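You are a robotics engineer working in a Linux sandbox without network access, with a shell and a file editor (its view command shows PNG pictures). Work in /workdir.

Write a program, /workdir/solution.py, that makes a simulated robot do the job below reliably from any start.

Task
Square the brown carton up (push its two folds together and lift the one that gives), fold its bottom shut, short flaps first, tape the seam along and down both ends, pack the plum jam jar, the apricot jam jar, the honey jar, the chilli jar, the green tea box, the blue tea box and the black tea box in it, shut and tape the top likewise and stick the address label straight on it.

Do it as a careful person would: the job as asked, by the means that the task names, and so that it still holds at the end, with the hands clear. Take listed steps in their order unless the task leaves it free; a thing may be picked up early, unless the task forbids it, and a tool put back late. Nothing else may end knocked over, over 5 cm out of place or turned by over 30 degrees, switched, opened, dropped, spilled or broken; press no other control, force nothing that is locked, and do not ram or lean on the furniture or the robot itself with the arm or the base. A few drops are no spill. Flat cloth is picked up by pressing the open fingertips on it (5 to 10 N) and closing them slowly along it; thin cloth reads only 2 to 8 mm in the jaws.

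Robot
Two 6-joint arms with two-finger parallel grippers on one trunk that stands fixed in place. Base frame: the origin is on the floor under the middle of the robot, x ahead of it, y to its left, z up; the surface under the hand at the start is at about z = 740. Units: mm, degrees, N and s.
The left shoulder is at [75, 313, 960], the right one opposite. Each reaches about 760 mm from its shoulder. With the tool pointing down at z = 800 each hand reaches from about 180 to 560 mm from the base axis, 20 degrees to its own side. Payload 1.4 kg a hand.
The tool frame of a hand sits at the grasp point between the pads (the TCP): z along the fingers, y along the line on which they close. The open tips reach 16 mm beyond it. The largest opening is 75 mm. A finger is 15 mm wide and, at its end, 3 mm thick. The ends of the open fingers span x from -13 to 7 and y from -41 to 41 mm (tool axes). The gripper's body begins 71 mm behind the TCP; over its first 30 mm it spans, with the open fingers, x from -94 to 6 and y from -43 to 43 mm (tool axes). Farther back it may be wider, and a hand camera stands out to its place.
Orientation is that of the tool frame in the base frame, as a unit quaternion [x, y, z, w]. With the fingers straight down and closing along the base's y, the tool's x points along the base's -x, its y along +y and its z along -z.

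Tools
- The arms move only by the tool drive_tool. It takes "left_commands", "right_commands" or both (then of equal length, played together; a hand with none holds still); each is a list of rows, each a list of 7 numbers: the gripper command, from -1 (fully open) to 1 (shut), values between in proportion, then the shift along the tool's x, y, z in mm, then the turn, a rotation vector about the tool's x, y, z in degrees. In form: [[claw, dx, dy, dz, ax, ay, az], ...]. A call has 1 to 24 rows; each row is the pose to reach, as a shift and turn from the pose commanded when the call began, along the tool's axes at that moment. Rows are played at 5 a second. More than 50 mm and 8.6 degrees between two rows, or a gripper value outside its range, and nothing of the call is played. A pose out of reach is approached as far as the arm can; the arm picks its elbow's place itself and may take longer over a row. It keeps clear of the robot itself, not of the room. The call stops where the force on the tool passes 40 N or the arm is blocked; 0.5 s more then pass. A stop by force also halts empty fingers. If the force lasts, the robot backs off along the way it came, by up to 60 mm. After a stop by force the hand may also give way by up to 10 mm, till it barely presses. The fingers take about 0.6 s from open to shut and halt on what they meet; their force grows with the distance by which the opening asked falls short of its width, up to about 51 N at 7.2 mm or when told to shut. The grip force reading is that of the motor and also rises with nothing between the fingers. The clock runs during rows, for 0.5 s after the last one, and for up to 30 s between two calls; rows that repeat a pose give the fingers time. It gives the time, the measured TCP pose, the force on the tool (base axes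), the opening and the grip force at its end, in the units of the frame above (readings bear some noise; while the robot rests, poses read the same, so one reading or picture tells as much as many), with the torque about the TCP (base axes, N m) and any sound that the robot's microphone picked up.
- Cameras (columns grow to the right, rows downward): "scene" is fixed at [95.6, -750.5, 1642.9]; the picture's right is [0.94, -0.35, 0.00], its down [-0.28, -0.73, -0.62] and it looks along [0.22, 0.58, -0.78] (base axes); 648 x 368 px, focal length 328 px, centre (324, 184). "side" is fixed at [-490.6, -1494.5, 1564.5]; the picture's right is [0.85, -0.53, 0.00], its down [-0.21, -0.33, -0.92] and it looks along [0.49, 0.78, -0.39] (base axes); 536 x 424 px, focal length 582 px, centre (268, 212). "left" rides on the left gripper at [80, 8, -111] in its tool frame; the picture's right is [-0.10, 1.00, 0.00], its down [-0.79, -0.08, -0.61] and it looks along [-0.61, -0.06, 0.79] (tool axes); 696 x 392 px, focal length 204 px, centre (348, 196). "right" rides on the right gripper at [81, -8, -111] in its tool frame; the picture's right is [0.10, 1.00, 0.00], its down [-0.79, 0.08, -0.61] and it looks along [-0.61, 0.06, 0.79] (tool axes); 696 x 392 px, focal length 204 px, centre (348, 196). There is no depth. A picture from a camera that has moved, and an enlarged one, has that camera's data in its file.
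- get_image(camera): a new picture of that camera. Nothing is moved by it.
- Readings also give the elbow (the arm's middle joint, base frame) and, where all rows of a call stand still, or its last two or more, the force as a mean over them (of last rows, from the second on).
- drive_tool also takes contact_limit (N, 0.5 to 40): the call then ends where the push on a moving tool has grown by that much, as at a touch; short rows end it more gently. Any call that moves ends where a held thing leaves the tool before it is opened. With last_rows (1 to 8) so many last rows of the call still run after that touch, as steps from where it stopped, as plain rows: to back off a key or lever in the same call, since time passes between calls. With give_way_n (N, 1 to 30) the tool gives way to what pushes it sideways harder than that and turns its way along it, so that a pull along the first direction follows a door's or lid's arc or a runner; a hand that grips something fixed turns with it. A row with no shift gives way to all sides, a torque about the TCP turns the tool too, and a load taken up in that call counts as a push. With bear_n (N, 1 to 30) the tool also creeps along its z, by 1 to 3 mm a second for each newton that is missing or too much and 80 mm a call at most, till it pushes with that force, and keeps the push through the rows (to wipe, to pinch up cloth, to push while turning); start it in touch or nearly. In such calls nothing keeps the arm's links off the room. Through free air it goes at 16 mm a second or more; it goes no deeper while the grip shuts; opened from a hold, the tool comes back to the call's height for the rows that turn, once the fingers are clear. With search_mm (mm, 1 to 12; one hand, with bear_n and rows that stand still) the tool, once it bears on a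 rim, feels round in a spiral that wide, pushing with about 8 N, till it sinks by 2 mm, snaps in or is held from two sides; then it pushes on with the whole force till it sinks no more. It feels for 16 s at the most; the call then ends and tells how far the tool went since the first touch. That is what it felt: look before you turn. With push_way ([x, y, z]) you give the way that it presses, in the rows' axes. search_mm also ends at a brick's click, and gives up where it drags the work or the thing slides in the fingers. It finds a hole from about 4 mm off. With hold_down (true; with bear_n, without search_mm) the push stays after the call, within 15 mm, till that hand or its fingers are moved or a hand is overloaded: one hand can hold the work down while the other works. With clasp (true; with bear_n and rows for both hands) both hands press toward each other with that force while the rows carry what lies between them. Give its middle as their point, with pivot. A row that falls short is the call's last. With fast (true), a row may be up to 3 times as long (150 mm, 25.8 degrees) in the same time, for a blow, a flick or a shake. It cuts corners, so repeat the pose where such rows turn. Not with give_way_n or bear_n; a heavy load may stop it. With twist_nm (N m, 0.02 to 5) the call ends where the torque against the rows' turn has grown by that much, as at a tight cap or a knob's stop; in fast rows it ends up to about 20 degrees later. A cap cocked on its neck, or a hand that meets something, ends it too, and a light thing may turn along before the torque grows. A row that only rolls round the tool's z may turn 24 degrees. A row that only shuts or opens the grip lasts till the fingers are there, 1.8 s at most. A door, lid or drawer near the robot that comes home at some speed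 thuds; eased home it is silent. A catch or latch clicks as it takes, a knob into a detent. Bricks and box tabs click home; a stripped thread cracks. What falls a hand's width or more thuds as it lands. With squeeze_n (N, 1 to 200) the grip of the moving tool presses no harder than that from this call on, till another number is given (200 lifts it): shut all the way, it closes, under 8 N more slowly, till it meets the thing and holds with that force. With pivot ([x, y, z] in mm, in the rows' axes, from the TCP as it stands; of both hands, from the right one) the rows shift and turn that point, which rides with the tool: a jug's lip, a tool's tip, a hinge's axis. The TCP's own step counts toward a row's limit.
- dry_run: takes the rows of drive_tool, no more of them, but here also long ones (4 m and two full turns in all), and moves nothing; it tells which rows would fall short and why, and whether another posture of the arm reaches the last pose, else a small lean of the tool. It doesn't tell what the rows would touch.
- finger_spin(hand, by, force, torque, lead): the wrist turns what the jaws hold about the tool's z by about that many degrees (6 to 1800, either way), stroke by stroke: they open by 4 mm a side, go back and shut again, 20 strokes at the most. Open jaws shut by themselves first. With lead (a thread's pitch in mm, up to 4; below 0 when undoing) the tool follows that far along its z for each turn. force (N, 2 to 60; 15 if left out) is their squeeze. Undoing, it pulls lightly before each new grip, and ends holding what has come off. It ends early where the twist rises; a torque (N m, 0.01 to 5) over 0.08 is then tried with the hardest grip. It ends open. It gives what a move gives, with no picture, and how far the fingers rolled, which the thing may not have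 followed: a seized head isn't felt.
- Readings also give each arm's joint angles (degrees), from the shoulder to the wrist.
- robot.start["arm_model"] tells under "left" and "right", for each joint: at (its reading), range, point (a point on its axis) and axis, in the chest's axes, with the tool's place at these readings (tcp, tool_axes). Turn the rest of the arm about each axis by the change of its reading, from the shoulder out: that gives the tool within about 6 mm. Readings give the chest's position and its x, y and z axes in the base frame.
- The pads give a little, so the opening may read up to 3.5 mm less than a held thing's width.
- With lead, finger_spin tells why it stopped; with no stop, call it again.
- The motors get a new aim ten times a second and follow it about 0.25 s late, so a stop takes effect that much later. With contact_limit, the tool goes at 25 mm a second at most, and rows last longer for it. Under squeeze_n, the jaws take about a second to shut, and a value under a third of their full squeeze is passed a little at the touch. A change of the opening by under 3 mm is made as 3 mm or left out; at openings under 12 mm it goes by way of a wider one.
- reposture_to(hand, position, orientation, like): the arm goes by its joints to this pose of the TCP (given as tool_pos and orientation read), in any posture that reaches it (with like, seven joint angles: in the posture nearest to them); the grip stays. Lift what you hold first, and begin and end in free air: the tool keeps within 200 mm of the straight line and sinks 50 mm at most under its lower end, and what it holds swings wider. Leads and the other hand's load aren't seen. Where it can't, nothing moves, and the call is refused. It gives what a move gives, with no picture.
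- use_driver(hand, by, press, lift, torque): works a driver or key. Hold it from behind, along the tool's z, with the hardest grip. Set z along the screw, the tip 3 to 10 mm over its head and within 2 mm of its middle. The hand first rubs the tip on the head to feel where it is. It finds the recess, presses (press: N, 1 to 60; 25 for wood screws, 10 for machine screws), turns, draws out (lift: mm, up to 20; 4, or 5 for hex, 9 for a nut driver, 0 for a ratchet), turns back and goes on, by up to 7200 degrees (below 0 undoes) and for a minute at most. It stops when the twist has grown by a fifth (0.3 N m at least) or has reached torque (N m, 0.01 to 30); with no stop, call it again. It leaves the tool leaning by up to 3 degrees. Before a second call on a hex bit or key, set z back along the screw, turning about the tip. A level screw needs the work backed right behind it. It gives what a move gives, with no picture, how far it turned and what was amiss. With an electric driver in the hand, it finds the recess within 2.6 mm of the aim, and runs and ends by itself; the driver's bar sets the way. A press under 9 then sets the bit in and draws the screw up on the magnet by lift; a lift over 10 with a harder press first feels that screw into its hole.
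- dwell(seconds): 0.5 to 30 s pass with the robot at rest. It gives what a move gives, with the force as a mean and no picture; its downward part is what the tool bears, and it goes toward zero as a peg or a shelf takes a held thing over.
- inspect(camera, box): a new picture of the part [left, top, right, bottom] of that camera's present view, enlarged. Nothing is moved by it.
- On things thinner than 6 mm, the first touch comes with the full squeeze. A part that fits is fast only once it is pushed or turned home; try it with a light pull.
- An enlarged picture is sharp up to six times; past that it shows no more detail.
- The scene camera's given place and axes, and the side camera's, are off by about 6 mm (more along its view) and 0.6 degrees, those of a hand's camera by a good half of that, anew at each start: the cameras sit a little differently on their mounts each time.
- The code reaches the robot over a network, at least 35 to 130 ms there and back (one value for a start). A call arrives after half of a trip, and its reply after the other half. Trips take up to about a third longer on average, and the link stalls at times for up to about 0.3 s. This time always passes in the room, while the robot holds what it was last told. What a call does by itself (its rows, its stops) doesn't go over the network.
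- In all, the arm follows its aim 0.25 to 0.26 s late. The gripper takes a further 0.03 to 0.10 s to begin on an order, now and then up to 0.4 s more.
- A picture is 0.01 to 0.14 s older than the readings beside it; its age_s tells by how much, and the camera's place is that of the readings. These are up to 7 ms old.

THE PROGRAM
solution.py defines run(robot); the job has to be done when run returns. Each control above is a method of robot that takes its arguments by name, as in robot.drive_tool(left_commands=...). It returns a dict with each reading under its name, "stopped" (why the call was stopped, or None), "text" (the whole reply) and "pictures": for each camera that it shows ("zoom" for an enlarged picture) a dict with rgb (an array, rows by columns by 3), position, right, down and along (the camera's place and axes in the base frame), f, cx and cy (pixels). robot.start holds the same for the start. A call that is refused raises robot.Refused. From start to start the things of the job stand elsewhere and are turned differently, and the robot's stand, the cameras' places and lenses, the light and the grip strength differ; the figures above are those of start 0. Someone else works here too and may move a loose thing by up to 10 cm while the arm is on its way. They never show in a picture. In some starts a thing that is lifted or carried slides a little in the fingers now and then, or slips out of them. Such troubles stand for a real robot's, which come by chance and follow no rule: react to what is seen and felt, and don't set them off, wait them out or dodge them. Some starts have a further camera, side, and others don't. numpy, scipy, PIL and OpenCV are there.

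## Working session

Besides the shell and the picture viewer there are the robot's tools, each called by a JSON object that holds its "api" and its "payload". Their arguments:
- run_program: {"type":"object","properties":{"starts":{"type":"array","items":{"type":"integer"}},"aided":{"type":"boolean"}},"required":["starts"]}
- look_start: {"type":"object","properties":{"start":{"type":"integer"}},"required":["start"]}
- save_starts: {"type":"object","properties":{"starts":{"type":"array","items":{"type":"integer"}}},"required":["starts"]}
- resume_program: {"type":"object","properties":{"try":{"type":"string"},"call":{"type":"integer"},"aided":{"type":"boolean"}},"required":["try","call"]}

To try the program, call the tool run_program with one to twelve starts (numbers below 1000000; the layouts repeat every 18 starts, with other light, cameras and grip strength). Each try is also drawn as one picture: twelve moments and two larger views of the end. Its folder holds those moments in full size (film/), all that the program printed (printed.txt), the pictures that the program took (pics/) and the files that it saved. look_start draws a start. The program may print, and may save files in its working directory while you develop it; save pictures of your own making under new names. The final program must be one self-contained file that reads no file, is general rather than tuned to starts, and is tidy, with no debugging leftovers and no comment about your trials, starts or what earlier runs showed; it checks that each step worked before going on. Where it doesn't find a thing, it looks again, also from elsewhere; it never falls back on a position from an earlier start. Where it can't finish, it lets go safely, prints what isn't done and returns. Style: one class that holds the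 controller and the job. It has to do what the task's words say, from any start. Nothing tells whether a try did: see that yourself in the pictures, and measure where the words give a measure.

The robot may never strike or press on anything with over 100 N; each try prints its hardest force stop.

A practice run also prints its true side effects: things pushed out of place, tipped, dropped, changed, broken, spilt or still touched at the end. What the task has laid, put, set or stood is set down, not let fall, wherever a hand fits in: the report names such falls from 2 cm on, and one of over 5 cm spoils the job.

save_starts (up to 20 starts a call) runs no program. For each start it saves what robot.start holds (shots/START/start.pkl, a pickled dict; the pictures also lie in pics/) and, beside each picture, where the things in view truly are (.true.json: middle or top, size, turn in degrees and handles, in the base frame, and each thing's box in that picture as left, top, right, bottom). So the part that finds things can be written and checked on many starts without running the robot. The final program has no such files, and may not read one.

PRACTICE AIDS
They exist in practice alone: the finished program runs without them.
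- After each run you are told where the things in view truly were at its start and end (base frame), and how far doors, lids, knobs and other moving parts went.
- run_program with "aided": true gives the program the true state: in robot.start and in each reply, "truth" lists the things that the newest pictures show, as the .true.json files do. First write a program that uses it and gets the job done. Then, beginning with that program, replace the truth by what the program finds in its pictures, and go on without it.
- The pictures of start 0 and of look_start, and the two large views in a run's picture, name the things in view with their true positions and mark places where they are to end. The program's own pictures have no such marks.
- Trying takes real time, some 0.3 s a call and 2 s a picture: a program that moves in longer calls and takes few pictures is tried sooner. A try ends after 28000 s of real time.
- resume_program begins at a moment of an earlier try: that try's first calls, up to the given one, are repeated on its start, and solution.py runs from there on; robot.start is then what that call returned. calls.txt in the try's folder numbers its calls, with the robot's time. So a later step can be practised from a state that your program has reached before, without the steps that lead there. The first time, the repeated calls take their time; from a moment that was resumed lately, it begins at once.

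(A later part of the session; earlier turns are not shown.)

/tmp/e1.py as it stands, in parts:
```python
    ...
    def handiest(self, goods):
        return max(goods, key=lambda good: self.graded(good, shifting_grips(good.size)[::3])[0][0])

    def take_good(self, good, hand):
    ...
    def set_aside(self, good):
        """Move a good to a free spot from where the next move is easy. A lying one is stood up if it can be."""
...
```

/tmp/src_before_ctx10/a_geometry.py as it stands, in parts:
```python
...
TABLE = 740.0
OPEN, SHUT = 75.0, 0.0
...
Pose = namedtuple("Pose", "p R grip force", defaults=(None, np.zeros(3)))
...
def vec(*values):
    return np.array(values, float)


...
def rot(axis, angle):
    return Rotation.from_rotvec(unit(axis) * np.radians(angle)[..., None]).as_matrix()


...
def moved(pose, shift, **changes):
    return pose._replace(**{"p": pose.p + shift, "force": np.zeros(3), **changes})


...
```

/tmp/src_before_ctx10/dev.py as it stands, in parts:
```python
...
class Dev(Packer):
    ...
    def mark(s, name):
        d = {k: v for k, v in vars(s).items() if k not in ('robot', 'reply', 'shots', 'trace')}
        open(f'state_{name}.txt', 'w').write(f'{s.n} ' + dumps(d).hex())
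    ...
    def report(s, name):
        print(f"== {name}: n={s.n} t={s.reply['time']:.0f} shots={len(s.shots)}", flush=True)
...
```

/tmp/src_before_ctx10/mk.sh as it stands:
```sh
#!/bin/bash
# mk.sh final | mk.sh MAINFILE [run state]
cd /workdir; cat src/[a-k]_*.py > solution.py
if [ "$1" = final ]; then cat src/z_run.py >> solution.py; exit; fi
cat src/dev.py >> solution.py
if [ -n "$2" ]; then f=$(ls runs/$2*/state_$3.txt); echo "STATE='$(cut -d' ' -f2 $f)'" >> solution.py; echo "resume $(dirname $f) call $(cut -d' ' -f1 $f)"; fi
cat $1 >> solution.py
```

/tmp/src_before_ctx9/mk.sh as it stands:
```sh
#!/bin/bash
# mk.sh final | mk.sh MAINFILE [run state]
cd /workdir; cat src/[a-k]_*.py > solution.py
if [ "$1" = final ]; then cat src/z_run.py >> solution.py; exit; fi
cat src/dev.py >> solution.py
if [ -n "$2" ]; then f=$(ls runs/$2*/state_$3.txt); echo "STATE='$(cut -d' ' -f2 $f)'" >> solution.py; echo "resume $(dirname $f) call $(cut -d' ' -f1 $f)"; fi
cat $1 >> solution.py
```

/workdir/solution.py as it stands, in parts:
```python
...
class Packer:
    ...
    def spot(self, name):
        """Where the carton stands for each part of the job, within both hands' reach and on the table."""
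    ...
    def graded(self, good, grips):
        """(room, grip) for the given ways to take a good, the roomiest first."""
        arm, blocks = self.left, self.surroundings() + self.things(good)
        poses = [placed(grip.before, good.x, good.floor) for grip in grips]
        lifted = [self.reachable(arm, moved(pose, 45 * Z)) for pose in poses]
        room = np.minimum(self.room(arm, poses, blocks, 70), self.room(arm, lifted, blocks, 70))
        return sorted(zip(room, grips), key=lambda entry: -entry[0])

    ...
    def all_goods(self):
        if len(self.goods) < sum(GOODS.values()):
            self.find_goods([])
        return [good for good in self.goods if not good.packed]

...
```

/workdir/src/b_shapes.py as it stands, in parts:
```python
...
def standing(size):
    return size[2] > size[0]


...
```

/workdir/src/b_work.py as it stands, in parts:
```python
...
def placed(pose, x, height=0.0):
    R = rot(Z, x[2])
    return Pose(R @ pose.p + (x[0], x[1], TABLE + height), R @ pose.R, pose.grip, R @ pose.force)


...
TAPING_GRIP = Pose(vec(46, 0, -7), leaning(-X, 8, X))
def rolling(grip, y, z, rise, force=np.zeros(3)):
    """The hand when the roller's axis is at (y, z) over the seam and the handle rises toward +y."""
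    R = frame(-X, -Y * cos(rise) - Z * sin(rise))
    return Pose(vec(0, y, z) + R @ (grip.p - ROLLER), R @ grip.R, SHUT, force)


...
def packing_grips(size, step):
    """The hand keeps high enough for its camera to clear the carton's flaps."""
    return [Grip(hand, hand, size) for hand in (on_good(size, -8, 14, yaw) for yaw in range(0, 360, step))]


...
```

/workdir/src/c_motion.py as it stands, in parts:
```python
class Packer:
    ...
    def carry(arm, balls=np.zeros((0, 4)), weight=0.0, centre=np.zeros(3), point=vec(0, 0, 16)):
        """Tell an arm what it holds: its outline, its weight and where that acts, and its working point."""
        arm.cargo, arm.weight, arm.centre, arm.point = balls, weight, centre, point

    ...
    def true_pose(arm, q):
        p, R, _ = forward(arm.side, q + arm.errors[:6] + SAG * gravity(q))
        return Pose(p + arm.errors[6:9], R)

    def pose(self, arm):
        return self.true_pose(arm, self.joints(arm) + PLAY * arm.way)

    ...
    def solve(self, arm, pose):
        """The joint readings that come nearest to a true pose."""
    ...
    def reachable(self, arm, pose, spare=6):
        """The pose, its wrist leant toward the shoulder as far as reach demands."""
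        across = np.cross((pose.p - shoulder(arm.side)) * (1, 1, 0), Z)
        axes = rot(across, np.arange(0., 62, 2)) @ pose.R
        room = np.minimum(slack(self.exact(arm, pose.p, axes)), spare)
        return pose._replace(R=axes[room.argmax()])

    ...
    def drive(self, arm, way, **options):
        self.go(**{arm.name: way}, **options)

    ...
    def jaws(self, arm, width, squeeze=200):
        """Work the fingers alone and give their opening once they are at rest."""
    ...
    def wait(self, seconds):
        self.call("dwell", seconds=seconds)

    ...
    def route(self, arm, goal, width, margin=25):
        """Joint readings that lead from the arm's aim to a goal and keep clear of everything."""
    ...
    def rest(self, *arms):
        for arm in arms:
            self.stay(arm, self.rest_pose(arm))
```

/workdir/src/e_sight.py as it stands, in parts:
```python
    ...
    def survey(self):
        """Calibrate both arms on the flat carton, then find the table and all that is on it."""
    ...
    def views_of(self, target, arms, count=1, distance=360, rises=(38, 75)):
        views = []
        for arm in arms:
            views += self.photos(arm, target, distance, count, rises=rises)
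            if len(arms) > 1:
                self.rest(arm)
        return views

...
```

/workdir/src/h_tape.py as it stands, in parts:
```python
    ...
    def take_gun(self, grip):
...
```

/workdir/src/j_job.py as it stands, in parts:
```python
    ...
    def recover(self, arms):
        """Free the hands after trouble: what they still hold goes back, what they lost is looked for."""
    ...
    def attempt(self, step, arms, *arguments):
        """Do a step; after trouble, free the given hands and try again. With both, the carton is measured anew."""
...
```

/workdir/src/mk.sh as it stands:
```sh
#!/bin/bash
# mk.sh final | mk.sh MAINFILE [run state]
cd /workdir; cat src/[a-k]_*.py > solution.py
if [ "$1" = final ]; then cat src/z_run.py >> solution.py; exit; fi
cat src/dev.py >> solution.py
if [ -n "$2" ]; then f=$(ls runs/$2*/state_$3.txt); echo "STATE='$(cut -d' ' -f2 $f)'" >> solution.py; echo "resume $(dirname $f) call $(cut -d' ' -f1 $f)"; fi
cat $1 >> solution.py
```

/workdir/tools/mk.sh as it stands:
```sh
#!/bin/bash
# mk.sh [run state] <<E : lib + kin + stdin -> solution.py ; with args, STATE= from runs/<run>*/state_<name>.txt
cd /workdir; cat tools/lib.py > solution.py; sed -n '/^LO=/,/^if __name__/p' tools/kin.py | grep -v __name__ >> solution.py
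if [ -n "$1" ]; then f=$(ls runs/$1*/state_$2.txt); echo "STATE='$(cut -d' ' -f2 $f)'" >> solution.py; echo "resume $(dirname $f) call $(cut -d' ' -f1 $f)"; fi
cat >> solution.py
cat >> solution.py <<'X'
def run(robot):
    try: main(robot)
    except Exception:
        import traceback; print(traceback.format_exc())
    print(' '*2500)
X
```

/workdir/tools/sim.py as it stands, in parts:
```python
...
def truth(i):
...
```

```bash
cd /workdir
cat > tools/drop.py <<'E'
def let_fall(d,arm,goal,share,tilt=0):
    path=d.route(arm,d.solve(arm,goal),45); path=path[:max(2,int(share*len(path)))]
    way=[d.true_pose(arm,q) for q in path]; way=[w._replace(grip=SHUT) for w in way]
    d.drive(arm,way,step=30,turn=8)
    if tilt: d.drive(arm,d.reachable(arm,arm.aim._replace(R=rot(arm.aim.R[:,1],tilt)@arm.aim.R)))
    d.jaws(arm,OPEN); d.wait(2); d.jaws(arm,SHUT); print('  DROP',arm.name,d.pose(arm).p)
def state_of(d):
    print('   truth:','; '.join(f"{k.split()[0]} {t['centre']} {t['yaw']:.0f}/{t['tilt']}" for k,t in d.truth.items() if k.endswith((' jar','tea box','tape gun')) and t.get('tilt')))
def tidy(d):
    for _ in range(6):
        lying=[g for g in d.all_goods() if not standing(g.size)]; print('   lying',[(g.look,g.size,g.x) for g in lying]); state_of(d)
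        if not lying: return
        d.set_aside(d.handiest(lying))
def main(d):
    d.survey(); rng=np.random.default_rng(int(abs(d.carton.x[0])*1000)); arm=d.left
    for look_ in (('gold',),('green','blue','black')):
        try:
            ways=[(*d.graded(g,packing_grips(g.size,10 if g.look=='gold' else 180))[0],g) for g in d.goods if g.look in look_ and standing(g.size)]
            _,grip,good=max(ways,key=lambda w:w[0]); d.take_good(good,grip.before)
            goal=d.reachable(arm,Pose(vec(*d.spot('packing')[:2],TABLE+285),arm.aim.R))
            let_fall(d,arm,d.reachable(arm,moved(arm.aim,vec(0,0,rng.uniform(80,200)))),1,rng.choice((-25,25)))
            d.recover([arm]); d.attempt(tidy,[arm],d)
        except RuntimeError as e: print('GAVE UP',e)
        d.report('drop')
    d.rest(arm); arm=d.right
    d.attempt(d.park_gun,[arm]); d.take_gun(TAPING_GRIP)
    let_fall(d,arm,placed(rolling(d.gun.grip,-200,50,85),d.spot('taping'),rng.choice((187,102.5))),rng.uniform(.3,1))
    at=arm.aim.p; arm.held=None; d.carry(arm); d.tag='fallen'; d.gun.x=vec(*at[:2],0); d.mark('fallen')
    d.views_of(vec(*at[:2],TABLE),[arm],4,400); t=d.truth['red tape gun']; print('GUN',{k:t[k] for k in('centre','yaw','tilt','handles')})
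E
src/mk.sh tools/drop.py
```

```text
(no output)
```

{"api": "run_program", "payload": {"starts": [0,1,2,3,4,5,12,13,14,15,16,17], "aided": true}}

```text
start 0: the program ran to its end; ended at 627 s after 326 calls; force stops 0; side effects: parcel jam was dropped, not set down; chilli jar was let fall 18 cm into its place; picture: runs/076_start0/film.png
truly, at the start (base frame, mm): brown carton middle [340.0, -42.0, 742.0], turned -74.0 degrees; plum jam jar middle [339.0, 149.0, 771.0], turned -44.0 degrees; brown carton inside top [297.0, -54.0, 828.0], turned -74.0 degrees; apricot jam jar middle [302.0, 310.0, 771.0], turned 149.0 degrees; honey jar middle [528.0, 221.0, 771.0], turned 53.0 degrees; chilli jar middle [422.0, 285.0, 771.0], turned -81.0 degrees; green tea box middle [441.0, 155.0, 774.0], turned -108.0 degrees; blue tea box middle [619.0, 256.0, 774.0], turned 93.0 degrees; black tea box middle [574.0, 5.0, 774.0], turned -152.0 degrees; address label middle [339.0, -590.0, 815.0], turned -91.0 degrees; brown carton left bottom flap middle [244.0, -33.0, 749.0], turned to 0.0 degrees (shut 90.0, open 0.0); brown carton front bottom flap middle [249.0, -68.0, 742.0], turned to 0.0 degrees (shut 90.0, open 0.0); brown carton left wall middle [330.0, -8.0, 749.0], turned to 2.0 degrees (shut 90.0, open 0.0); brown carton left top flap middle [417.0, 16.0, 749.0], turned to 0.0 degrees (shut 90.0, open 0.0); brown carton front top flap middle [430.0, -17.0, 742.0], turned to 0.0 degrees (shut 90.0, open 0.0); brown carton back bottom flap middle [296.0, -231.0, 752.0], turned to 0.0 degrees (shut 90.0, open 0.0)
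truly, at the end (base frame, mm): brown carton middle [339.0, -42.0, 742.0], turned -75.0 degrees; plum jam jar middle [339.0, 149.0, 771.0], turned -44.0 degrees; brown carton inside top [296.0, -54.0, 828.0], turned -75.0 degrees; apricot jam jar middle [302.0, 310.0, 771.0], turned 149.0 degrees; honey jar middle [546.0, 249.0, 771.0], turned 73.0 degrees; chilli jar middle [431.0, 259.0, 771.0], turned -143.0 degrees; green tea box middle [274.0, 423.0, 774.0], turned -103.0 degrees; blue tea box middle [619.0, 256.0, 774.0], turned 93.0 degrees; black tea box middle [574.0, 5.0, 774.0], turned -152.0 degrees; address label middle [339.0, -590.0, 815.0], turned -91.0 degrees; red tape gun middle [589.0, -390.0, 769.0], turned -83.0 degrees; brown carton back top flap middle [475.0, -181.0, 752.0], turned to 0.0 degrees (shut 90.0, open 0.0); brown carton back wall middle [384.0, -206.0, 752.0], turned to 178.0 degrees (shut 90.0, open 0.0); carton leaflet middle [739.0, -149.0, 873.0], turned -90.0 degrees; label feeder middle [365.0, -590.0, 777.0], turned -91.0 degrees; brown carton right bottom flap middle [307.0, -263.0, 745.0], turned to -0.0 degrees (shut 90.0, open 0.0)
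truly, parts that move: brown carton left bottom flap turns from 90 (shut) to 0 (open) degrees: 0 at the start, 0 to 0 on the way, 0 at the end; brown carton front bottom flap turns from 90 (shut) to 0 (open) degrees: 0 at the start, 0 to 0 on the way, 0 at the end; brown carton left wall turns from 90 (shut) to 0 (open) degrees: 2 at the start, 2 to 2 on the way, 2 at the end; brown carton left top flap turns from 90 (shut) to 0 (open) degrees: 0 at the start, 0 to 0 on the way, 0 at the end; brown carton front top flap turns from 90 (shut) to 0 (open) degrees: 0 at the start, 0 to 0 on the way, 0 at the end; brown carton back bottom flap turns from 90 (shut) to 0 (open) degrees: 0 at the start, 0 to 0 on the way, 0 at the end; brown carton right bottom flap turns from 90 (shut) to 0 (open) degrees: -0 at the start, -0 to -0 on the way, -0 at the end; brown carton back wall turns from 90 (shut) to 0 (open) degrees: 178 at the start, 178 to 178 on the way, 178 at the end

start 1: the program ran to its end; ended at 665 s after 324 calls; force stops 0; side effects: parcel jam was dropped, not set down; honey jar was let fall 22 cm into its place; picture: runs/076_start1/film.png
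truly, at the start (base frame, mm): plum jam jar middle [213.0, 329.0, 771.0], turned -35.0 degrees; brown carton inside top [318.0, 170.0, 828.0], turned -90.0 degrees; apricot jam jar middle [521.0, 484.0, 771.0], turned 170.0 degrees; honey jar middle [236.0, 524.0, 771.0], turned -123.0 degrees; chilli jar middle [415.0, 521.0, 771.0], turned 153.0 degrees; green tea box middle [472.0, 347.0, 774.0], turned -115.0 degrees; blue tea box middle [248.0, 419.0, 774.0], turned 156.0 degrees; black tea box middle [352.0, 324.0, 774.0], turned 82.0 degrees; address label middle [413.0, -355.0, 815.0], turned -90.0 degrees; brown carton back bottom flap middle [269.0, 0.0, 752.0], turned to 0.0 degrees (shut 90.0, open 0.0); brown carton back wall middle [363.0, 0.0, 752.0], turned to 178.0 degrees (shut 90.0, open 0.0); brown carton left bottom flap middle [273.0, 205.0, 749.0], turned to 0.0 degrees (shut 90.0, open 0.0); brown carton left wall middle [363.0, 205.0, 749.0], turned to 2.0 degrees (shut 90.0, open 0.0); brown carton front bottom flap middle [269.0, 170.0, 742.0], turned to 0.0 degrees (shut 90.0, open 0.0); brown carton back top flap middle [457.0, 0.0, 752.0], turned to 0.0 degrees (shut 90.0, open 0.0); brown carton left top flap middle [453.0, 205.0, 749.0], turned to 0.0 degrees (shut 90.0, open 0.0)
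truly, at the end (base frame, mm): plum jam jar middle [213.0, 329.0, 771.0], turned -35.0 degrees; brown carton inside top [318.0, 170.0, 828.0], turned -90.0 degrees; apricot jam jar middle [521.0, 484.0, 771.0], turned 170.0 degrees; honey jar middle [220.0, 573.0, 771.0], turned -29.0 degrees; chilli jar middle [415.0, 521.0, 771.0], turned 153.0 degrees; green tea box middle [472.0, 347.0, 774.0], turned -115.0 degrees; blue tea box middle [295.0, 391.0, 760.0], turned 144.0 degrees; black tea box middle [368.0, 444.0, 774.0], turned 78.0 degrees; address label middle [413.0, -355.0, 815.0], turned -90.0 degrees; red tape gun middle [666.0, -211.0, 827.0], turned 59.0 degrees; brown carton back top flap middle [457.0, 0.0, 752.0], turned to 0.0 degrees (shut 90.0, open 0.0); label feeder middle [439.0, -355.0, 777.0], turned -90.0 degrees; brown carton left bottom flap middle [273.0, 205.0, 749.0], turned to 0.0 degrees (shut 90.0, open 0.0); carton leaflet middle [687.0, 52.0, 873.0], turned -90.0 degrees; brown carton left wall middle [363.0, 205.0, 749.0], turned to 2.0 degrees (shut 90.0, open 0.0); brown carton back wall middle [363.0, 0.0, 752.0], turned to 178.0 degrees (shut 90.0, open 0.0)
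truly, parts that move: brown carton back bottom flap turns from 90 (shut) to 0 (open) degrees: 0 at the start, 0 to 0 on the way, 0 at the end; brown carton back wall turns from 90 (shut) to 0 (open) degrees: 178 at the start, 178 to 178 on the way, 178 at the end; brown carton left bottom flap turns from 90 (shut) to 0 (open) degrees: 0 at the start, 0 to 0 on the way, 0 at the end; brown carton left wall turns from 90 (shut) to 0 (open) degrees: 2 at the start, 2 to 2 on the way, 2 at the end; brown carton front bottom flap turns from 90 (shut) to 0 (open) degrees: 0 at the start, 0 to 0 on the way, 0 at the end; brown carton back top flap turns from 90 (shut) to 0 (open) degrees: 0 at the start, 0 to 0 on the way, 0 at the end; brown carton left top flap turns from 90 (shut) to 0 (open) degrees: 0 at the start, 0 to 0 on the way, 0 at the end; brown carton front top flap turns from 90 (shut) to 0 (open) degrees: 0 at the start, 0 to 0 on the way, 0 at the end

start 2: the program ran to its end; ended at 380 s after 199 calls; force stops 0; side effects: parcel jam was dropped, not set down; parcel tea was dropped, not set down; apricot jam jar was let fall 20 cm into its place; blue tea box was let fall 24 cm into its place; picture: runs/076_start2/film.png
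truly, at the start (base frame, mm): brown carton middle [463.0, 120.0, 742.0], turned -90.0 degrees; plum jam jar middle [420.0, 466.0, 771.0], turned -136.0 degrees; brown carton inside top [418.0, 120.0, 828.0], turned -90.0 degrees; apricot jam jar middle [299.0, 348.0, 771.0], turned 68.0 degrees; honey jar middle [637.0, 310.0, 771.0], turned -25.0 degrees; chilli jar middle [461.0, 327.0, 771.0], turned 172.0 degrees; green tea box middle [546.0, 477.0, 774.0], turned -180.0 degrees; blue tea box middle [309.0, 432.0, 774.0], turned -3.0 degrees; black tea box middle [541.0, 305.0, 774.0], turned 89.0 degrees; address label middle [513.0, -405.0, 815.0], turned -90.0 degrees; brown carton back bottom flap middle [369.0, -50.0, 752.0], turned to 0.0 degrees (shut 90.0, open 0.0); brown carton front bottom flap middle [369.0, 120.0, 742.0], turned to 0.0 degrees (shut 90.0, open 0.0); brown carton left bottom flap middle [373.0, 155.0, 749.0], turned to 0.0 degrees (shut 90.0, open 0.0); brown carton back wall middle [463.0, -50.0, 752.0], turned to 178.0 degrees (shut 90.0, open 0.0); brown carton left wall middle [463.0, 155.0, 749.0], turned to 2.0 degrees (shut 90.0, open 0.0); brown carton back top flap middle [557.0, -50.0, 752.0], turned to 0.0 degrees (shut 90.0, open 0.0)
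truly, at the end (base frame, mm): 
truly, parts that move: brown carton back bottom flap turns from 90 (shut) to 0 (open) degrees: 0 at the start, 0 to 0 on the way, 0 at the end; brown carton front bottom flap turns from 90 (shut) to 0 (open) degrees: 0 at the start, 0 to 0 on the way, 0 at the end; brown carton left bottom flap turns from 90 (shut) to 0 (open) degrees: 0 at the start, 0 to 0 on the way, 0 at the end; brown carton back wall turns from 90 (shut) to 0 (open) degrees: 178 at the start, 178 to 178 on the way, 178 at the end; brown carton left wall turns from 90 (shut) to 0 (open) degrees: 2 at the start, 2 to 2 on the way, 2 at the end; brown carton back top flap turns from 90 (shut) to 0 (open) degrees: 0 at the start, 0 to 0 on the way, 0 at the end; brown carton right bottom flap turns from 90 (shut) to 0 (open) degrees: -0 at the start, -0 to -0 on the way, -0 at the end; brown carton front top flap turns from 90 (shut) to 0 (open) degrees: 0 at the start, 0 to 0 on the way, 0 at the end

start 3: the program ran to its end; ended at 385 s after 191 calls; force stops 0; side effects: parcel jam was dropped, not set down; chilli jar was let fall 15 cm into its place; picture: runs/076_start3/film.png
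truly, at the start (base frame, mm): brown carton middle [433.0, 60.0, 742.0], turned -69.0 degrees; plum jam jar middle [577.0, 293.0, 771.0], turned -9.0 degrees; brown carton inside top [391.0, 44.0, 828.0], turned -69.0 degrees; apricot jam jar middle [367.0, 268.0, 771.0], turned -163.0 degrees; honey jar middle [648.0, 29.0, 771.0], turned -112.0 degrees; chilli jar middle [445.0, 300.0, 771.0], turned 47.0 degrees; green tea box middle [702.0, 288.0, 774.0], turned 160.0 degrees; blue tea box middle [409.0, 435.0, 774.0], turned -131.0 degrees; black tea box middle [600.0, 420.0, 774.0], turned -43.0 degrees; address label middle [502.0, -470.0, 815.0], turned -82.0 degrees; label feeder middle [528.0, -467.0, 777.0], turned -82.0 degrees; red tape gun middle [495.0, -274.0, 769.0], turned -10.0 degrees; brown carton right bottom flap middle [424.0, -163.0, 745.0], turned to -0.0 degrees (shut 90.0, open 0.0); brown carton back bottom flap middle [408.0, -132.0, 752.0], turned to 0.0 degrees (shut 90.0, open 0.0); yellow t-shirt middle [468.0, 693.0, 777.0], its own corners (two of the hem, then the upper outer ends) [[473.0, 614.0, 746.0], [465.0, 686.0, 746.0], [567.0, 742.0, 746.0], [391.0, 638.0, 746.0]], the middle of its top edge [491.0, 777.0, 750.0], 21% lying open; washing basket middle [478.0, 690.0, 780.0], turned 0.0 degrees
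truly, at the end (base frame, mm): brown carton middle [408.0, 115.0, 742.0], turned -74.0 degrees; plum jam jar middle [577.0, 293.0, 771.0], turned -9.0 degrees; brown carton inside top [365.0, 102.0, 828.0], turned -74.0 degrees; apricot jam jar middle [367.0, 268.0, 771.0], turned -163.0 degrees; honey jar middle [648.0, 29.0, 771.0], turned -112.0 degrees; chilli jar middle [462.0, 276.0, 771.0], turned 46.0 degrees; green tea box middle [702.0, 288.0, 774.0], turned 160.0 degrees; blue tea box middle [460.0, 376.0, 774.0], turned -141.0 degrees; black tea box middle [600.0, 420.0, 774.0], turned -43.0 degrees; address label middle [502.0, -470.0, 815.0], turned -82.0 degrees; label feeder middle [528.0, -467.0, 777.0], turned -82.0 degrees; red tape gun middle [681.0, -456.0, 767.0], turned 115.0 degrees; brown carton left bottom flap middle [312.0, 124.0, 749.0], turned to 0.0 degrees (shut 90.0, open 0.0); brown carton left wall middle [398.0, 148.0, 749.0], turned to 2.0 degrees (shut 90.0, open 0.0); brown carton left top flap middle [485.0, 173.0, 749.0], turned to 0.0 degrees (shut 90.0, open 0.0); brown carton front bottom flap middle [318.0, 89.0, 742.0], turned to 0.3 degrees (shut 90.0, open 0.0)
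truly, parts that move: brown carton right bottom flap turns from 90 (shut) to 0 (open) degrees: -0 at the start, -0 to -0 on the way, -0 at the end; brown carton back bottom flap turns from 90 (shut) to 0 (open) degrees: 0 at the start, 0 to 0 on the way, 0 at the end; brown carton left wall turns from 90 (shut) to 0 (open) degrees: 2 at the start, 2 to 2 on the way, 2 at the end; brown carton left bottom flap turns from 90 (shut) to 0 (open) degrees: 0 at the start, 0 to 0 on the way, 0 at the end; brown carton back wall turns from 90 (shut) to 0 (open) degrees: 178 at the start, 178 to 178 on the way, 178 at the end; brown carton front bottom flap turns from 90 (shut) to 0 (open) degrees: 0 at the start, 0 to 0.3 on the way, 0.3 at the end; brown carton back top flap turns from 90 (shut) to 0 (open) degrees: 0 at the start, 0 to 0.1 on the way, 0.1 at the end; brown carton left top flap turns from 90 (shut) to 0 (open) degrees: 0 at the start, 0 to 0 on the way, 0 at the end

start 4: the program ran to its end; ended at 437 s after 209 calls; force stops 0; side effects: parcel jam was dropped, not set down; apricot jam jar was let fall 14 cm into its place; picture: runs/076_start4/film.png
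truly, at the start (base frame, mm): brown carton middle [352.0, 57.0, 742.0], turned -67.0 degrees; plum jam jar middle [350.0, 286.0, 771.0], turned -109.0 degrees; brown carton inside top [311.0, 40.0, 828.0], turned -67.0 degrees; apricot jam jar middle [279.0, 425.0, 771.0], turned -159.0 degrees; honey jar middle [551.0, 308.0, 771.0], turned 141.0 degrees; chilli jar middle [605.0, 229.0, 771.0], turned -18.0 degrees; green tea box middle [582.0, 391.0, 774.0], turned -6.0 degrees; blue tea box middle [441.0, 355.0, 774.0], turned -159.0 degrees; black tea box middle [454.0, 469.0, 774.0], turned -180.0 degrees; address label middle [575.0, -469.0, 815.0], turned -109.0 degrees; brown carton front bottom flap middle [266.0, 21.0, 742.0], turned to 0.0 degrees (shut 90.0, open 0.0); brown carton left bottom flap middle [256.0, 55.0, 749.0], turned to 0.0 degrees (shut 90.0, open 0.0); brown carton back bottom flap middle [331.0, -135.0, 752.0], turned to 0.0 degrees (shut 90.0, open 0.0); brown carton left wall middle [339.0, 90.0, 749.0], turned to 2.0 degrees (shut 90.0, open 0.0); brown carton back wall middle [418.0, -99.0, 752.0], turned to 178.0 degrees (shut 90.0, open 0.0); brown carton left top flap middle [422.0, 124.0, 749.0], turned to 0.0 degrees (shut 90.0, open 0.0)
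truly, at the end (base frame, mm): brown carton middle [352.0, 59.0, 742.0], turned -68.0 degrees; plum jam jar middle [350.0, 286.0, 771.0], turned -109.0 degrees; brown carton inside top [311.0, 42.0, 828.0], turned -68.0 degrees; apricot jam jar middle [307.0, 437.0, 771.0], turned -160.0 degrees; honey jar middle [551.0, 308.0, 771.0], turned 141.0 degrees; chilli jar middle [605.0, 229.0, 771.0], turned -18.0 degrees; green tea box middle [582.0, 391.0, 774.0], turned -6.0 degrees; blue tea box middle [439.0, 328.0, 774.0], turned -1.0 degrees; black tea box middle [454.0, 469.0, 774.0], turned -180.0 degrees; address label middle [576.0, -469.0, 815.0], turned -109.0 degrees; red tape gun middle [513.0, -399.0, 806.0], turned 124.0 degrees; brown carton back wall middle [417.0, -98.0, 752.0], turned to 178.0 degrees (shut 90.0, open 0.0); brown carton back top flap middle [503.0, -63.0, 752.0], turned to 0.0 degrees (shut 90.0, open 0.0); brown carton back bottom flap middle [330.0, -134.0, 752.0], turned to 0.0 degrees (shut 90.0, open 0.0); carton leaflet middle [708.0, -64.0, 873.0], turned -88.0 degrees; label feeder middle [600.0, -478.0, 777.0], turned -109.0 degrees
truly, parts that move: brown carton front bottom flap turns from 90 (shut) to 0 (open) degrees: 0 at the start, 0 to 0 on the way, 0 at the end; brown carton left bottom flap turns from 90 (shut) to 0 (open) degrees: 0 at the start, 0 to 0 on the way, 0 at the end; brown carton back bottom flap turns from 90 (shut) to 0 (open) degrees: 0 at the start, 0 to 0 on the way, 0 at the end; brown carton left wall turns from 90 (shut) to 0 (open) degrees: 2 at the start, 2 to 2 on the way, 2 at the end; brown carton back wall turns from 90 (shut) to 0 (open) degrees: 178 at the start, 178 to 178 on the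 way, 178 at the end; brown carton left top flap turns from 90 (shut) to 0 (open) degrees: 0 at the start, 0 to 0 on the way, 0 at the end; brown carton front top flap turns from 90 (shut) to 0 (open) degrees: 0 at the start, 0 to 0 on the way, 0 at the end; brown carton back top flap turns from 90 (shut) to 0 (open) degrees: 0 at the start, 0 to 0 on the way, 0 at the end

start 5: the program ran to its end; ended at 324 s after 158 calls; force stops 0; side effects: parcel jam was dropped, not set down; plum jam jar was let fall 20 cm into its place; picture: runs/076_start5/film.png
truly, at the start (base frame, mm): brown carton middle [422.0, 103.0, 742.0], turned -85.0 degrees; plum jam jar middle [363.0, 280.0, 771.0], turned -54.0 degrees; brown carton inside top [378.0, 100.0, 828.0], turned -85.0 degrees; apricot jam jar middle [374.0, 532.0, 771.0], turned -110.0 degrees; honey jar middle [360.0, 376.0, 771.0], turned 129.0 degrees; chilli jar middle [446.0, 463.0, 771.0], turned 93.0 degrees; green tea box middle [550.0, 292.0, 774.0], turned -44.0 degrees; blue tea box middle [444.0, 362.0, 774.0], turned 90.0 degrees; black tea box middle [555.0, 452.0, 774.0], turned -94.0 degrees; address label middle [466.0, -423.0, 815.0], turned -110.0 degrees; brown carton front bottom flap middle [329.0, 95.0, 742.0], turned to 0.0 degrees (shut 90.0, open 0.0); brown carton left bottom flap middle [330.0, 131.0, 749.0], turned to 0.0 degrees (shut 90.0, open 0.0); brown carton back bottom flap middle [343.0, -74.0, 752.0], turned to 0.0 degrees (shut 90.0, open 0.0); brown carton left wall middle [419.0, 138.0, 749.0], turned to 2.0 degrees (shut 90.0, open 0.0); brown carton right bottom flap middle [350.0, -108.0, 745.0], turned to -0.0 degrees (shut 90.0, open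 0.0); brown carton back wall middle [437.0, -66.0, 752.0], turned to 178.0 degrees (shut 90.0, open 0.0)
truly, at the end (base frame, mm): plum jam jar middle [367.0, 251.0, 771.0], turned -54.0 degrees; brown carton inside top [378.0, 109.0, 828.0], turned -86.0 degrees; apricot jam jar middle [374.0, 532.0, 771.0], turned -110.0 degrees; honey jar middle [360.0, 376.0, 771.0], turned 129.0 degrees; chilli jar middle [446.0, 463.0, 771.0], turned 93.0 degrees; green tea box middle [550.0, 292.0, 774.0], turned -44.0 degrees; blue tea box middle [404.0, 330.0, 774.0], turned 85.0 degrees; black tea box middle [555.0, 452.0, 774.0], turned -94.0 degrees; address label middle [466.0, -423.0, 815.0], turned -110.0 degrees; red tape gun middle [619.0, -280.0, 789.0], turned 169.0 degrees; brown carton right wall middle [436.0, -93.0, 745.0], turned to 2.0 degrees (shut 90.0, open 0.0); brown carton back wall middle [433.0, -58.0, 752.0], turned to 178.0 degrees (shut 90.0, open 0.0); brown carton back top flap middle [527.0, -52.0, 752.0], turned to 0.0 degrees (shut 90.0, open 0.0); brown carton right bottom flap middle [346.0, -99.0, 745.0], turned to -0.0 degrees (shut 90.0, open 0.0); brown carton back bottom flap middle [340.0, -64.0, 752.0], turned to 0.0 degrees (shut 90.0, open 0.0); label feeder middle [490.0, -432.0, 777.0], turned -110.0 degrees
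truly, parts that move: brown carton front bottom flap turns from 90 (shut) to 0 (open) degrees: 0 at the start, 0 to 0 on the way, 0 at the end; brown carton left bottom flap turns from 90 (shut) to 0 (open) degrees: 0 at the start, 0 to 0 on the way, 0 at the end; brown carton back bottom flap turns from 90 (shut) to 0 (open) degrees: 0 at the start, 0 to 0 on the way, 0 at the end; brown carton left wall turns from 90 (shut) to 0 (open) degrees: 2 at the start, 2 to 2 on the way, 2 at the end; brown carton right bottom flap turns from 90 (shut) to 0 (open) degrees: -0 at the start, -0 to -0 on the way, -0 at the end; brown carton back wall turns from 90 (shut) to 0 (open) degrees: 178 at the start, 178 to 178 on the way, 178 at the end; brown carton right wall turns from 90 (shut) to 0 (open) degrees: 2 at the start, 2 to 2 on the way, 2 at the end; brown carton back top flap turns from 90 (shut) to 0 (open) degrees: 0 at the start, 0 to 0 on the way, 0 at the end

start 12: the program ran to its end; ended at 667 s after 325 calls; force stops 0; side effects: chilli jar was let fall 4 cm into its place; picture: runs/076_start12/film.png
truly, at the start (base frame, mm): brown carton middle [376.0, 16.0, 742.0], turned -85.0 degrees; plum jam jar middle [199.0, 187.0, 771.0], turned -71.0 degrees; brown carton inside top [332.0, 12.0, 828.0], turned -85.0 degrees; apricot jam jar middle [191.0, 31.0, 771.0], turned 66.0 degrees; honey jar middle [370.0, 303.0, 771.0], turned 33.0 degrees; chilli jar middle [470.0, 205.0, 771.0], turned -46.0 degrees; green tea box middle [375.0, 422.0, 774.0], turned -20.0 degrees; blue tea box middle [248.0, 299.0, 774.0], turned 145.0 degrees; black tea box middle [298.0, 209.0, 774.0], turned -153.0 degrees; address label middle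 [369.0, -512.0, 815.0], turned -110.0 degrees; brown carton front bottom flap middle [283.0, 8.0, 742.0], turned to 0.0 degrees (shut 90.0, open 0.0); brown carton left bottom flap middle [284.0, 44.0, 749.0], turned to 0.0 degrees (shut 90.0, open 0.0); brown carton back bottom flap middle [296.0, -161.0, 752.0], turned to 0.0 degrees (shut 90.0, open 0.0); brown carton left wall middle [373.0, 51.0, 749.0], turned to 2.0 degrees (shut 90.0, open 0.0); brown carton back wall middle [390.0, -153.0, 752.0], turned to 178.0 degrees (shut 90.0, open 0.0); brown carton right bottom flap middle [303.0, -196.0, 745.0], turned to -0.0 degrees (shut 90.0, open 0.0)
truly, at the end (base frame, mm): brown carton middle [375.0, 20.0, 746.0], turned -87.0 degrees; plum jam jar middle [199.0, 187.0, 771.0], turned -71.0 degrees; brown carton inside top [330.0, 15.0, 833.0], turned -87.0 degrees; apricot jam jar middle [191.0, 31.0, 771.0], turned 66.0 degrees; honey jar middle [370.0, 303.0, 771.0], turned 33.0 degrees; chilli jar middle [456.0, 288.0, 771.0], turned 153.0 degrees; green tea box middle [375.0, 408.0, 774.0], turned 158.0 degrees; blue tea box middle [248.0, 299.0, 774.0], turned 145.0 degrees; black tea box middle [298.0, 209.0, 774.0], turned -153.0 degrees; address label middle [369.0, -512.0, 815.0], turned -110.0 degrees; red tape gun middle [524.0, -305.0, 771.0], turned 128.0 degrees; label feeder middle [394.0, -520.0, 777.0], turned -110.0 degrees; brown carton back top flap middle [477.0, -145.0, 750.0], turned to 0.4 degrees (shut 90.0, open 0.0); brown carton right wall middle [385.0, -185.0, 742.0], turned to 2.0 degrees (shut 90.0, open 0.0); brown carton back wall middle [383.0, -150.0, 750.0], turned to 178.0 degrees (shut 90.0, open 0.0); brown carton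 left bottom flap middle [283.0, 50.0, 754.0], turned to 0.1 degrees (shut 90.0, open 0.0)
truly, parts that move: brown carton front bottom flap turns from 90 (shut) to 0 (open) degrees: 0 at the start, 0 to 0 on the way, 0 at the end; brown carton left bottom flap turns from 90 (shut) to 0 (open) degrees: 0 at the start, 0 to 0.1 on the way, 0.1 at the end; brown carton back bottom flap turns from 90 (shut) to 0 (open) degrees: 0 at the start, 0 to 0.1 on the way, 0.1 at the end; brown carton left wall turns from 90 (shut) to 0 (open) degrees: 2 at the start, 2 to 2 on the way, 2 at the end; brown carton back wall turns from 90 (shut) to 0 (open) degrees: 178 at the start, 178 to 178 on the way, 178 at the end; brown carton right bottom flap turns from 90 (shut) to 0 (open) degrees: -0 at the start, -0 to 0.1 on the way, 0.1 at the end; brown carton right wall turns from 90 (shut) to 0 (open) degrees: 2 at the start, 2 to 2 on the way, 2 at the end; brown carton back top flap turns from 90 (shut) to 0 (open) degrees: 0 at the start, 0 to 0.4 on the way, 0.4 at the end

start 13: the program ran to its end; ended at 1490 s after 682 calls; force stops 0; side effects: parcel tea was dropped, not set down; plum jam jar was let fall 5 cm into its place; blue tea box was let fall 24 cm into its place; picture: runs/076_start13/film.png
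truly, at the start (base frame, mm): brown carton middle [463.0, 120.0, 742.0], turned -90.0 degrees; plum jam jar middle [370.0, 307.0, 771.0], turned 166.0 degrees; brown carton inside top [418.0, 120.0, 828.0], turned -90.0 degrees; apricot jam jar middle [459.0, 485.0, 771.0], turned -27.0 degrees; honey jar middle [683.0, 284.0, 771.0], turned -160.0 degrees; chilli jar middle [640.0, 175.0, 771.0], turned 151.0 degrees; green tea box middle [649.0, 94.0, 774.0], turned 85.0 degrees; blue tea box middle [625.0, 387.0, 774.0], turned -177.0 degrees; black tea box middle [533.0, 327.0, 774.0], turned 30.0 degrees; address label middle [513.0, -405.0, 815.0], turned -90.0 degrees; brown carton back bottom flap middle [369.0, -50.0, 752.0], turned to 0.0 degrees (shut 90.0, open 0.0); brown carton right bottom flap middle [373.0, -85.0, 745.0], turned to -0.0 degrees (shut 90.0, open 0.0); brown carton front bottom flap middle [369.0, 120.0, 742.0], turned to 0.0 degrees (shut 90.0, open 0.0); brown carton back wall middle [463.0, -50.0, 752.0], turned to 178.0 degrees (shut 90.0, open 0.0); brown carton left bottom flap middle [373.0, 155.0, 749.0], turned to 0.0 degrees (shut 90.0, open 0.0); brown carton right wall middle [463.0, -85.0, 745.0], turned to 2.0 degrees (shut 90.0, open 0.0)
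truly, at the end (base frame, mm): 
truly, parts that move: brown carton back bottom flap turns from 90 (shut) to 0 (open) degrees: 0 at the start, 0 to 0 on the way, 0 at the end; brown carton right bottom flap turns from 90 (shut) to 0 (open) degrees: -0 at the start, -0 to -0 on the way, -0 at the end; brown carton front bottom flap turns from 90 (shut) to 0 (open) degrees: 0 at the start, 0 to 0 on the way, 0 at the end; brown carton back wall turns from 90 (shut) to 0 (open) degrees: 178 at the start, 178 to 178 on the way, 178 at the end; brown carton left bottom flap turns from 90 (shut) to 0 (open) degrees: 0 at the start, 0 to 0 on the way, 0 at the end; brown carton right wall turns from 90 (shut) to 0 (open) degrees: 2 at the start, 2 to 2 on the way, 2 at the end; brown carton left wall turns from 90 (shut) to 0 (open) degrees: 2 at the start, 2 to 2 on the way, 2 at the end; brown carton back top flap turns from 90 (shut) to 0 (open) degrees: 0 at the start, 0 to 0 on the way, 0 at the end

start 14: the program ran to its end; ended at 389 s after 188 calls; force stops 0; side effects: parcel jam was dropped, not set down; parcel tea was dropped, not set down; apricot jam jar was let fall 17 cm into its place; blue tea box was let fall 14 cm into its place; picture: runs/076_start14/film.png
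truly, at the start (base frame, mm): plum jam jar middle [390.0, 351.0, 771.0], turned -69.0 degrees; brown carton inside top [468.0, 120.0, 828.0], turned -90.0 degrees; apricot jam jar middle [368.0, 451.0, 771.0], turned 99.0 degrees; honey jar middle [540.0, 272.0, 771.0], turned -94.0 degrees; chilli jar middle [695.0, 157.0, 771.0], turned -34.0 degrees; green tea box middle [752.0, 257.0, 774.0], turned -130.0 degrees; blue tea box middle [489.0, 421.0, 774.0], turned -45.0 degrees; black tea box middle [679.0, 366.0, 774.0], turned -71.0 degrees; address label middle [563.0, -405.0, 815.0], turned -90.0 degrees; brown carton back bottom flap middle [419.0, -50.0, 752.0], turned to 0.0 degrees (shut 90.0, open 0.0); brown carton front bottom flap middle [419.0, 120.0, 742.0], turned to 0.0 degrees (shut 90.0, open 0.0); brown carton right bottom flap middle [423.0, -85.0, 745.0], turned to -0.0 degrees (shut 90.0, open 0.0); brown carton left bottom flap middle [423.0, 155.0, 749.0], turned to 0.0 degrees (shut 90.0, open 0.0); brown carton back wall middle [513.0, -50.0, 752.0], turned to 178.0 degrees (shut 90.0, open 0.0); brown carton right wall middle [513.0, -85.0, 745.0], turned to 2.0 degrees (shut 90.0, open 0.0); brown carton left wall middle [513.0, 155.0, 749.0], turned to 2.0 degrees (shut 90.0, open 0.0)
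truly, at the end (base frame, mm): brown carton middle [505.0, 123.0, 742.0], turned -88.0 degrees; plum jam jar middle [390.0, 351.0, 771.0], turned -69.0 degrees; brown carton inside top [460.0, 121.0, 828.0], turned -88.0 degrees; apricot jam jar middle [380.0, 427.0, 771.0], turned 96.0 degrees; honey jar middle [540.0, 272.0, 771.0], turned -94.0 degrees; chilli jar middle [695.0, 157.0, 771.0], turned -34.0 degrees; green tea box middle [752.0, 257.0, 774.0], turned -130.0 degrees; blue tea box middle [457.0, 508.0, 774.0], turned -82.0 degrees; black tea box middle [679.0, 366.0, 774.0], turned -71.0 degrees; address label middle [563.0, -405.0, 815.0], turned -90.0 degrees; brown carton back wall middle [510.0, -47.0, 752.0], turned to 178.0 degrees (shut 90.0, open 0.0); brown carton right wall middle [511.0, -83.0, 745.0], turned to 2.0 degrees (shut 90.0, open 0.0); brown carton back bottom flap middle [416.0, -50.0, 751.0], turned to 0.2 degrees (shut 90.0, open 0.0); brown carton right bottom flap middle [421.0, -85.0, 745.0], turned to 0.0 degrees (shut 90.0, open 0.0); brown carton back top flap middle [603.0, -45.0, 751.0], turned to 0.5 degrees (shut 90.0, open 0.0); brown carton front bottom flap middle [411.0, 120.0, 742.0], turned to 0.1 degrees (shut 90.0, open 0.0)
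truly, parts that move: brown carton back bottom flap turns from 90 (shut) to 0 (open) degrees: 0 at the start, 0 to 0.2 on the way, 0.2 at the end; brown carton front bottom flap turns from 90 (shut) to 0 (open) degrees: 0 at the start, 0 to 0.1 on the way, 0.1 at the end; brown carton right bottom flap turns from 90 (shut) to 0 (open) degrees: -0 at the start, -0 to -0 on the way, 0 at the end; brown carton left bottom flap turns from 90 (shut) to 0 (open) degrees: 0 at the start, 0 to 0.1 on the way, 0.1 at the end; brown carton back wall turns from 90 (shut) to 0 (open) degrees: 178 at the start, 178 to 178 on the way, 178 at the end; brown carton right wall turns from 90 (shut) to 0 (open) degrees: 2 at the start, 2 to 2 on the way, 2 at the end; brown carton left wall turns from 90 (shut) to 0 (open) degrees: 2 at the start, 2 to 2 on the way, 2 at the end; brown carton back top flap turns from 90 (shut) to 0 (open) degrees: 0 at the start, 0 to 0.5 on the way, 0.5 at the end

start 15: the program ran to its end; ended at 325 s after 170 calls; force stops 0; side effects: parcel jam was dropped, not set down; parcel tea was dropped, not set down; plum jam jar was let fall 17 cm into its place; green tea box was let fall 11 cm into its place; picture: runs/076_start15/film.png
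truly, at the start (base frame, mm): brown carton middle [463.0, 70.0, 742.0], turned -90.0 degrees; plum jam jar middle [343.0, 237.0, 771.0], turned -158.0 degrees; brown carton inside top [418.0, 70.0, 828.0], turned -90.0 degrees; apricot jam jar middle [340.0, 377.0, 771.0], turned 73.0 degrees; honey jar middle [478.0, 342.0, 771.0], turned -95.0 degrees; chilli jar middle [429.0, 412.0, 771.0], turned 163.0 degrees; green tea box middle [541.0, 331.0, 774.0], turned 80.0 degrees; blue tea box middle [631.0, 294.0, 774.0], turned 121.0 degrees; black tea box middle [644.0, 83.0, 774.0], turned -38.0 degrees; address label middle [513.0, -455.0, 815.0], turned -90.0 degrees; brown carton back bottom flap middle [369.0, -100.0, 752.0], turned to 0.0 degrees (shut 90.0, open 0.0); brown carton front bottom flap middle [369.0, 70.0, 742.0], turned to 0.0 degrees (shut 90.0, open 0.0); brown carton right bottom flap middle [373.0, -135.0, 745.0], turned to -0.0 degrees (shut 90.0, open 0.0); brown carton left bottom flap middle [373.0, 105.0, 749.0], turned to 0.0 degrees (shut 90.0, open 0.0); brown carton back wall middle [463.0, -100.0, 752.0], turned to 178.0 degrees (shut 90.0, open 0.0); brown carton right wall middle [463.0, -135.0, 745.0], turned to 2.0 degrees (shut 90.0, open 0.0)
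truly, at the end (base frame, mm): brown carton middle [463.0, 70.0, 746.0], turned -90.0 degrees; plum jam jar middle [336.0, 239.0, 763.0], turned -177.0 degrees; brown carton inside top [418.0, 67.0, 833.0], turned -90.0 degrees; apricot jam jar middle [340.0, 377.0, 771.0], turned 73.0 degrees; honey jar middle [478.0, 342.0, 771.0], turned -95.0 degrees; chilli jar middle [429.0, 412.0, 771.0], turned 163.0 degrees; green tea box middle [516.0, 378.0, 774.0], turned 144.0 degrees; blue tea box middle [631.0, 294.0, 774.0], turned 121.0 degrees; black tea box middle [644.0, 83.0, 774.0], turned -38.0 degrees; address label middle [513.0, -455.0, 815.0], turned -90.0 degrees; label feeder middle [539.0, -455.0, 777.0], turned -90.0 degrees; red tape gun middle [545.0, -322.0, 803.0], turned 98.0 degrees; brown carton left bottom flap middle [372.0, 104.0, 754.0], turned to 0.4 degrees (shut 90.0, open 0.0); brown carton front bottom flap middle [369.0, 69.0, 746.0], turned to -0.0 degrees (shut 90.0, open 0.0); brown carton left wall middle [462.0, 105.0, 754.0], turned to 2.0 degrees (shut 90.0, open 0.0); brown carton right bottom flap middle [374.0, -136.0, 742.0], turned to 0.0 degrees (shut 90.0, open 0.0)
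truly, parts that move: brown carton back bottom flap turns from 90 (shut) to 0 (open) degrees: 0 at the start, 0 to 0 on the way, 0 at the end; brown carton front bottom flap turns from 90 (shut) to 0 (open) degrees: 0 at the start, 0 to 0 on the way, -0 at the end; brown carton right bottom flap turns from 90 (shut) to 0 (open) degrees: -0 at the start, -0 to -0 on the way, 0 at the end; brown carton left bottom flap turns from 90 (shut) to 0 (open) degrees: 0 at the start, 0 to 0.4 on the way, 0.4 at the end; brown carton back wall turns from 90 (shut) to 0 (open) degrees: 178 at the start, 178 to 178 on the way, 178 at the end; brown carton right wall turns from 90 (shut) to 0 (open) degrees: 2 at the start, 2 to 2 on the way, 2 at the end; brown carton left wall turns from 90 (shut) to 0 (open) degrees: 2 at the start, 2 to 2 on the way, 2 at the end; brown carton back top flap turns from 90 (shut) to 0 (open) degrees: 0 at the start, 0 to 0.4 on the way, 0.4 at the end

start 16: the program ran to its end; ended at 417 s after 201 calls; force stops 0; side effects: parcel jam was dropped, not set down; honey jar was let fall 19 cm into its place; picture: runs/076_start16/film.png
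truly, at the start (base frame, mm): brown carton middle [364.0, 111.0, 742.0], turned -71.0 degrees; plum jam jar middle [413.0, 388.0, 771.0], turned -83.0 degrees; brown carton inside top [321.0, 97.0, 828.0], turned -71.0 degrees; apricot jam jar middle [387.0, 463.0, 771.0], turned 174.0 degrees; honey jar middle [369.0, 288.0, 771.0], turned -71.0 degrees; chilli jar middle [287.0, 365.0, 771.0], turned -35.0 degrees; green tea box middle [517.0, 362.0, 774.0], turned -115.0 degrees; blue tea box middle [582.0, 191.0, 774.0], turned 72.0 degrees; black tea box middle [451.0, 553.0, 774.0], turned -121.0 degrees; address label middle [421.0, -445.0, 815.0], turned -94.0 degrees; brown carton front bottom flap middle [275.0, 81.0, 742.0], turned to 0.0 degrees (shut 90.0, open 0.0); brown carton left bottom flap middle [267.0, 115.0, 749.0], turned to 0.0 degrees (shut 90.0, open 0.0); brown carton back bottom flap middle [330.0, -80.0, 752.0], turned to 0.0 degrees (shut 90.0, open 0.0); brown carton left wall middle [352.0, 144.0, 749.0], turned to 2.0 degrees (shut 90.0, open 0.0); brown carton back wall middle [419.0, -50.0, 752.0], turned to 178.0 degrees (shut 90.0, open 0.0); brown carton left top flap middle [437.0, 174.0, 749.0], turned to 0.0 degrees (shut 90.0, open 0.0)
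truly, at the end (base frame, mm): 
truly, parts that move: brown carton front bottom flap turns from 90 (shut) to 0 (open) degrees: 0 at the start, 0 to 0 on the way, 0 at the end; brown carton left bottom flap turns from 90 (shut) to 0 (open) degrees: 0 at the start, 0 to 0 on the way, 0 at the end; brown carton back bottom flap turns from 90 (shut) to 0 (open) degrees: 0 at the start, 0 to 0 on the way, 0 at the end; brown carton left wall turns from 90 (shut) to 0 (open) degrees: 2 at the start, 2 to 2 on the way, 2 at the end; brown carton back wall turns from 90 (shut) to 0 (open) degrees: 178 at the start, 178 to 178 on the way, 178 at the end; brown carton left top flap turns from 90 (shut) to 0 (open) degrees: 0 at the start, 0 to 0 on the way, 0 at the end; brown carton back top flap turns from 90 (shut) to 0 (open) degrees: 0 at the start, 0 to 0 on the way, 0 at the end; brown carton front top flap turns from 90 (shut) to 0 (open) degrees: 0 at the start, 0 to 0 on the way, 0 at the end

start 17: the program ran to its end; ended at 374 s after 187 calls; force stops 0; side effects: parcel tea was dropped, not set down; green tea box was let fall 14 cm into its place; picture: runs/076_start17/film.png
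truly, at the start (base frame, mm): brown carton middle [487.0, 93.0, 742.0], turned -103.0 degrees; plum jam jar middle [324.0, 286.0, 771.0], turned -38.0 degrees; brown carton inside top [443.0, 103.0, 828.0], turned -103.0 degrees; apricot jam jar middle [441.0, 319.0, 771.0], turned -25.0 degrees; honey jar middle [424.0, 409.0, 771.0], turned -131.0 degrees; chilli jar middle [590.0, 366.0, 771.0], turned -31.0 degrees; green tea box middle [292.0, 94.0, 774.0], turned -91.0 degrees; blue tea box middle [547.0, 285.0, 774.0], turned -168.0 degrees; black tea box middle [677.0, 331.0, 774.0], turned -37.0 degrees; address label middle [444.0, -462.0, 815.0], turned -93.0 degrees; brown carton back bottom flap middle [358.0, -52.0, 752.0], turned to 0.0 degrees (shut 90.0, open 0.0); brown carton left bottom flap middle [407.0, 147.0, 749.0], turned to 0.0 degrees (shut 90.0, open 0.0); brown carton back wall middle [449.0, -73.0, 752.0], turned to 178.0 degrees (shut 90.0, open 0.0); brown carton front bottom flap middle [395.0, 113.0, 742.0], turned to 0.0 degrees (shut 90.0, open 0.0); brown carton left wall middle [494.0, 127.0, 749.0], turned to 2.0 degrees (shut 90.0, open 0.0); brown carton back top flap middle [541.0, -93.0, 752.0], turned to 0.0 degrees (shut 90.0, open 0.0)
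truly, at the end (base frame, mm): 
truly, parts that move: brown carton back bottom flap turns from 90 (shut) to 0 (open) degrees: 0 at the start, 0 to 0 on the way, 0 at the end; brown carton left bottom flap turns from 90 (shut) to 0 (open) degrees: 0 at the start, 0 to 0 on the way, 0 at the end; brown carton back wall turns from 90 (shut) to 0 (open) degrees: 178 at the start, 178 to 178 on the way, 178 at the end; brown carton front bottom flap turns from 90 (shut) to 0 (open) degrees: 0 at the start, 0 to 0 on the way, 0 at the end; brown carton left wall turns from 90 (shut) to 0 (open) degrees: 2 at the start, 2 to 2 on the way, 2 at the end; brown carton back top flap turns from 90 (shut) to 0 (open) degrees: 0 at the start, 0 to 0 on the way, 0 at the end; brown carton right bottom flap turns from 90 (shut) to 0 (open) degrees: -0 at the start, -0 to -0 on the way, -0 at the end; brown carton right wall turns from 90 (shut) to 0 (open) degrees: 2 at the start, 2 to 2 on the way, 2 at the end
```

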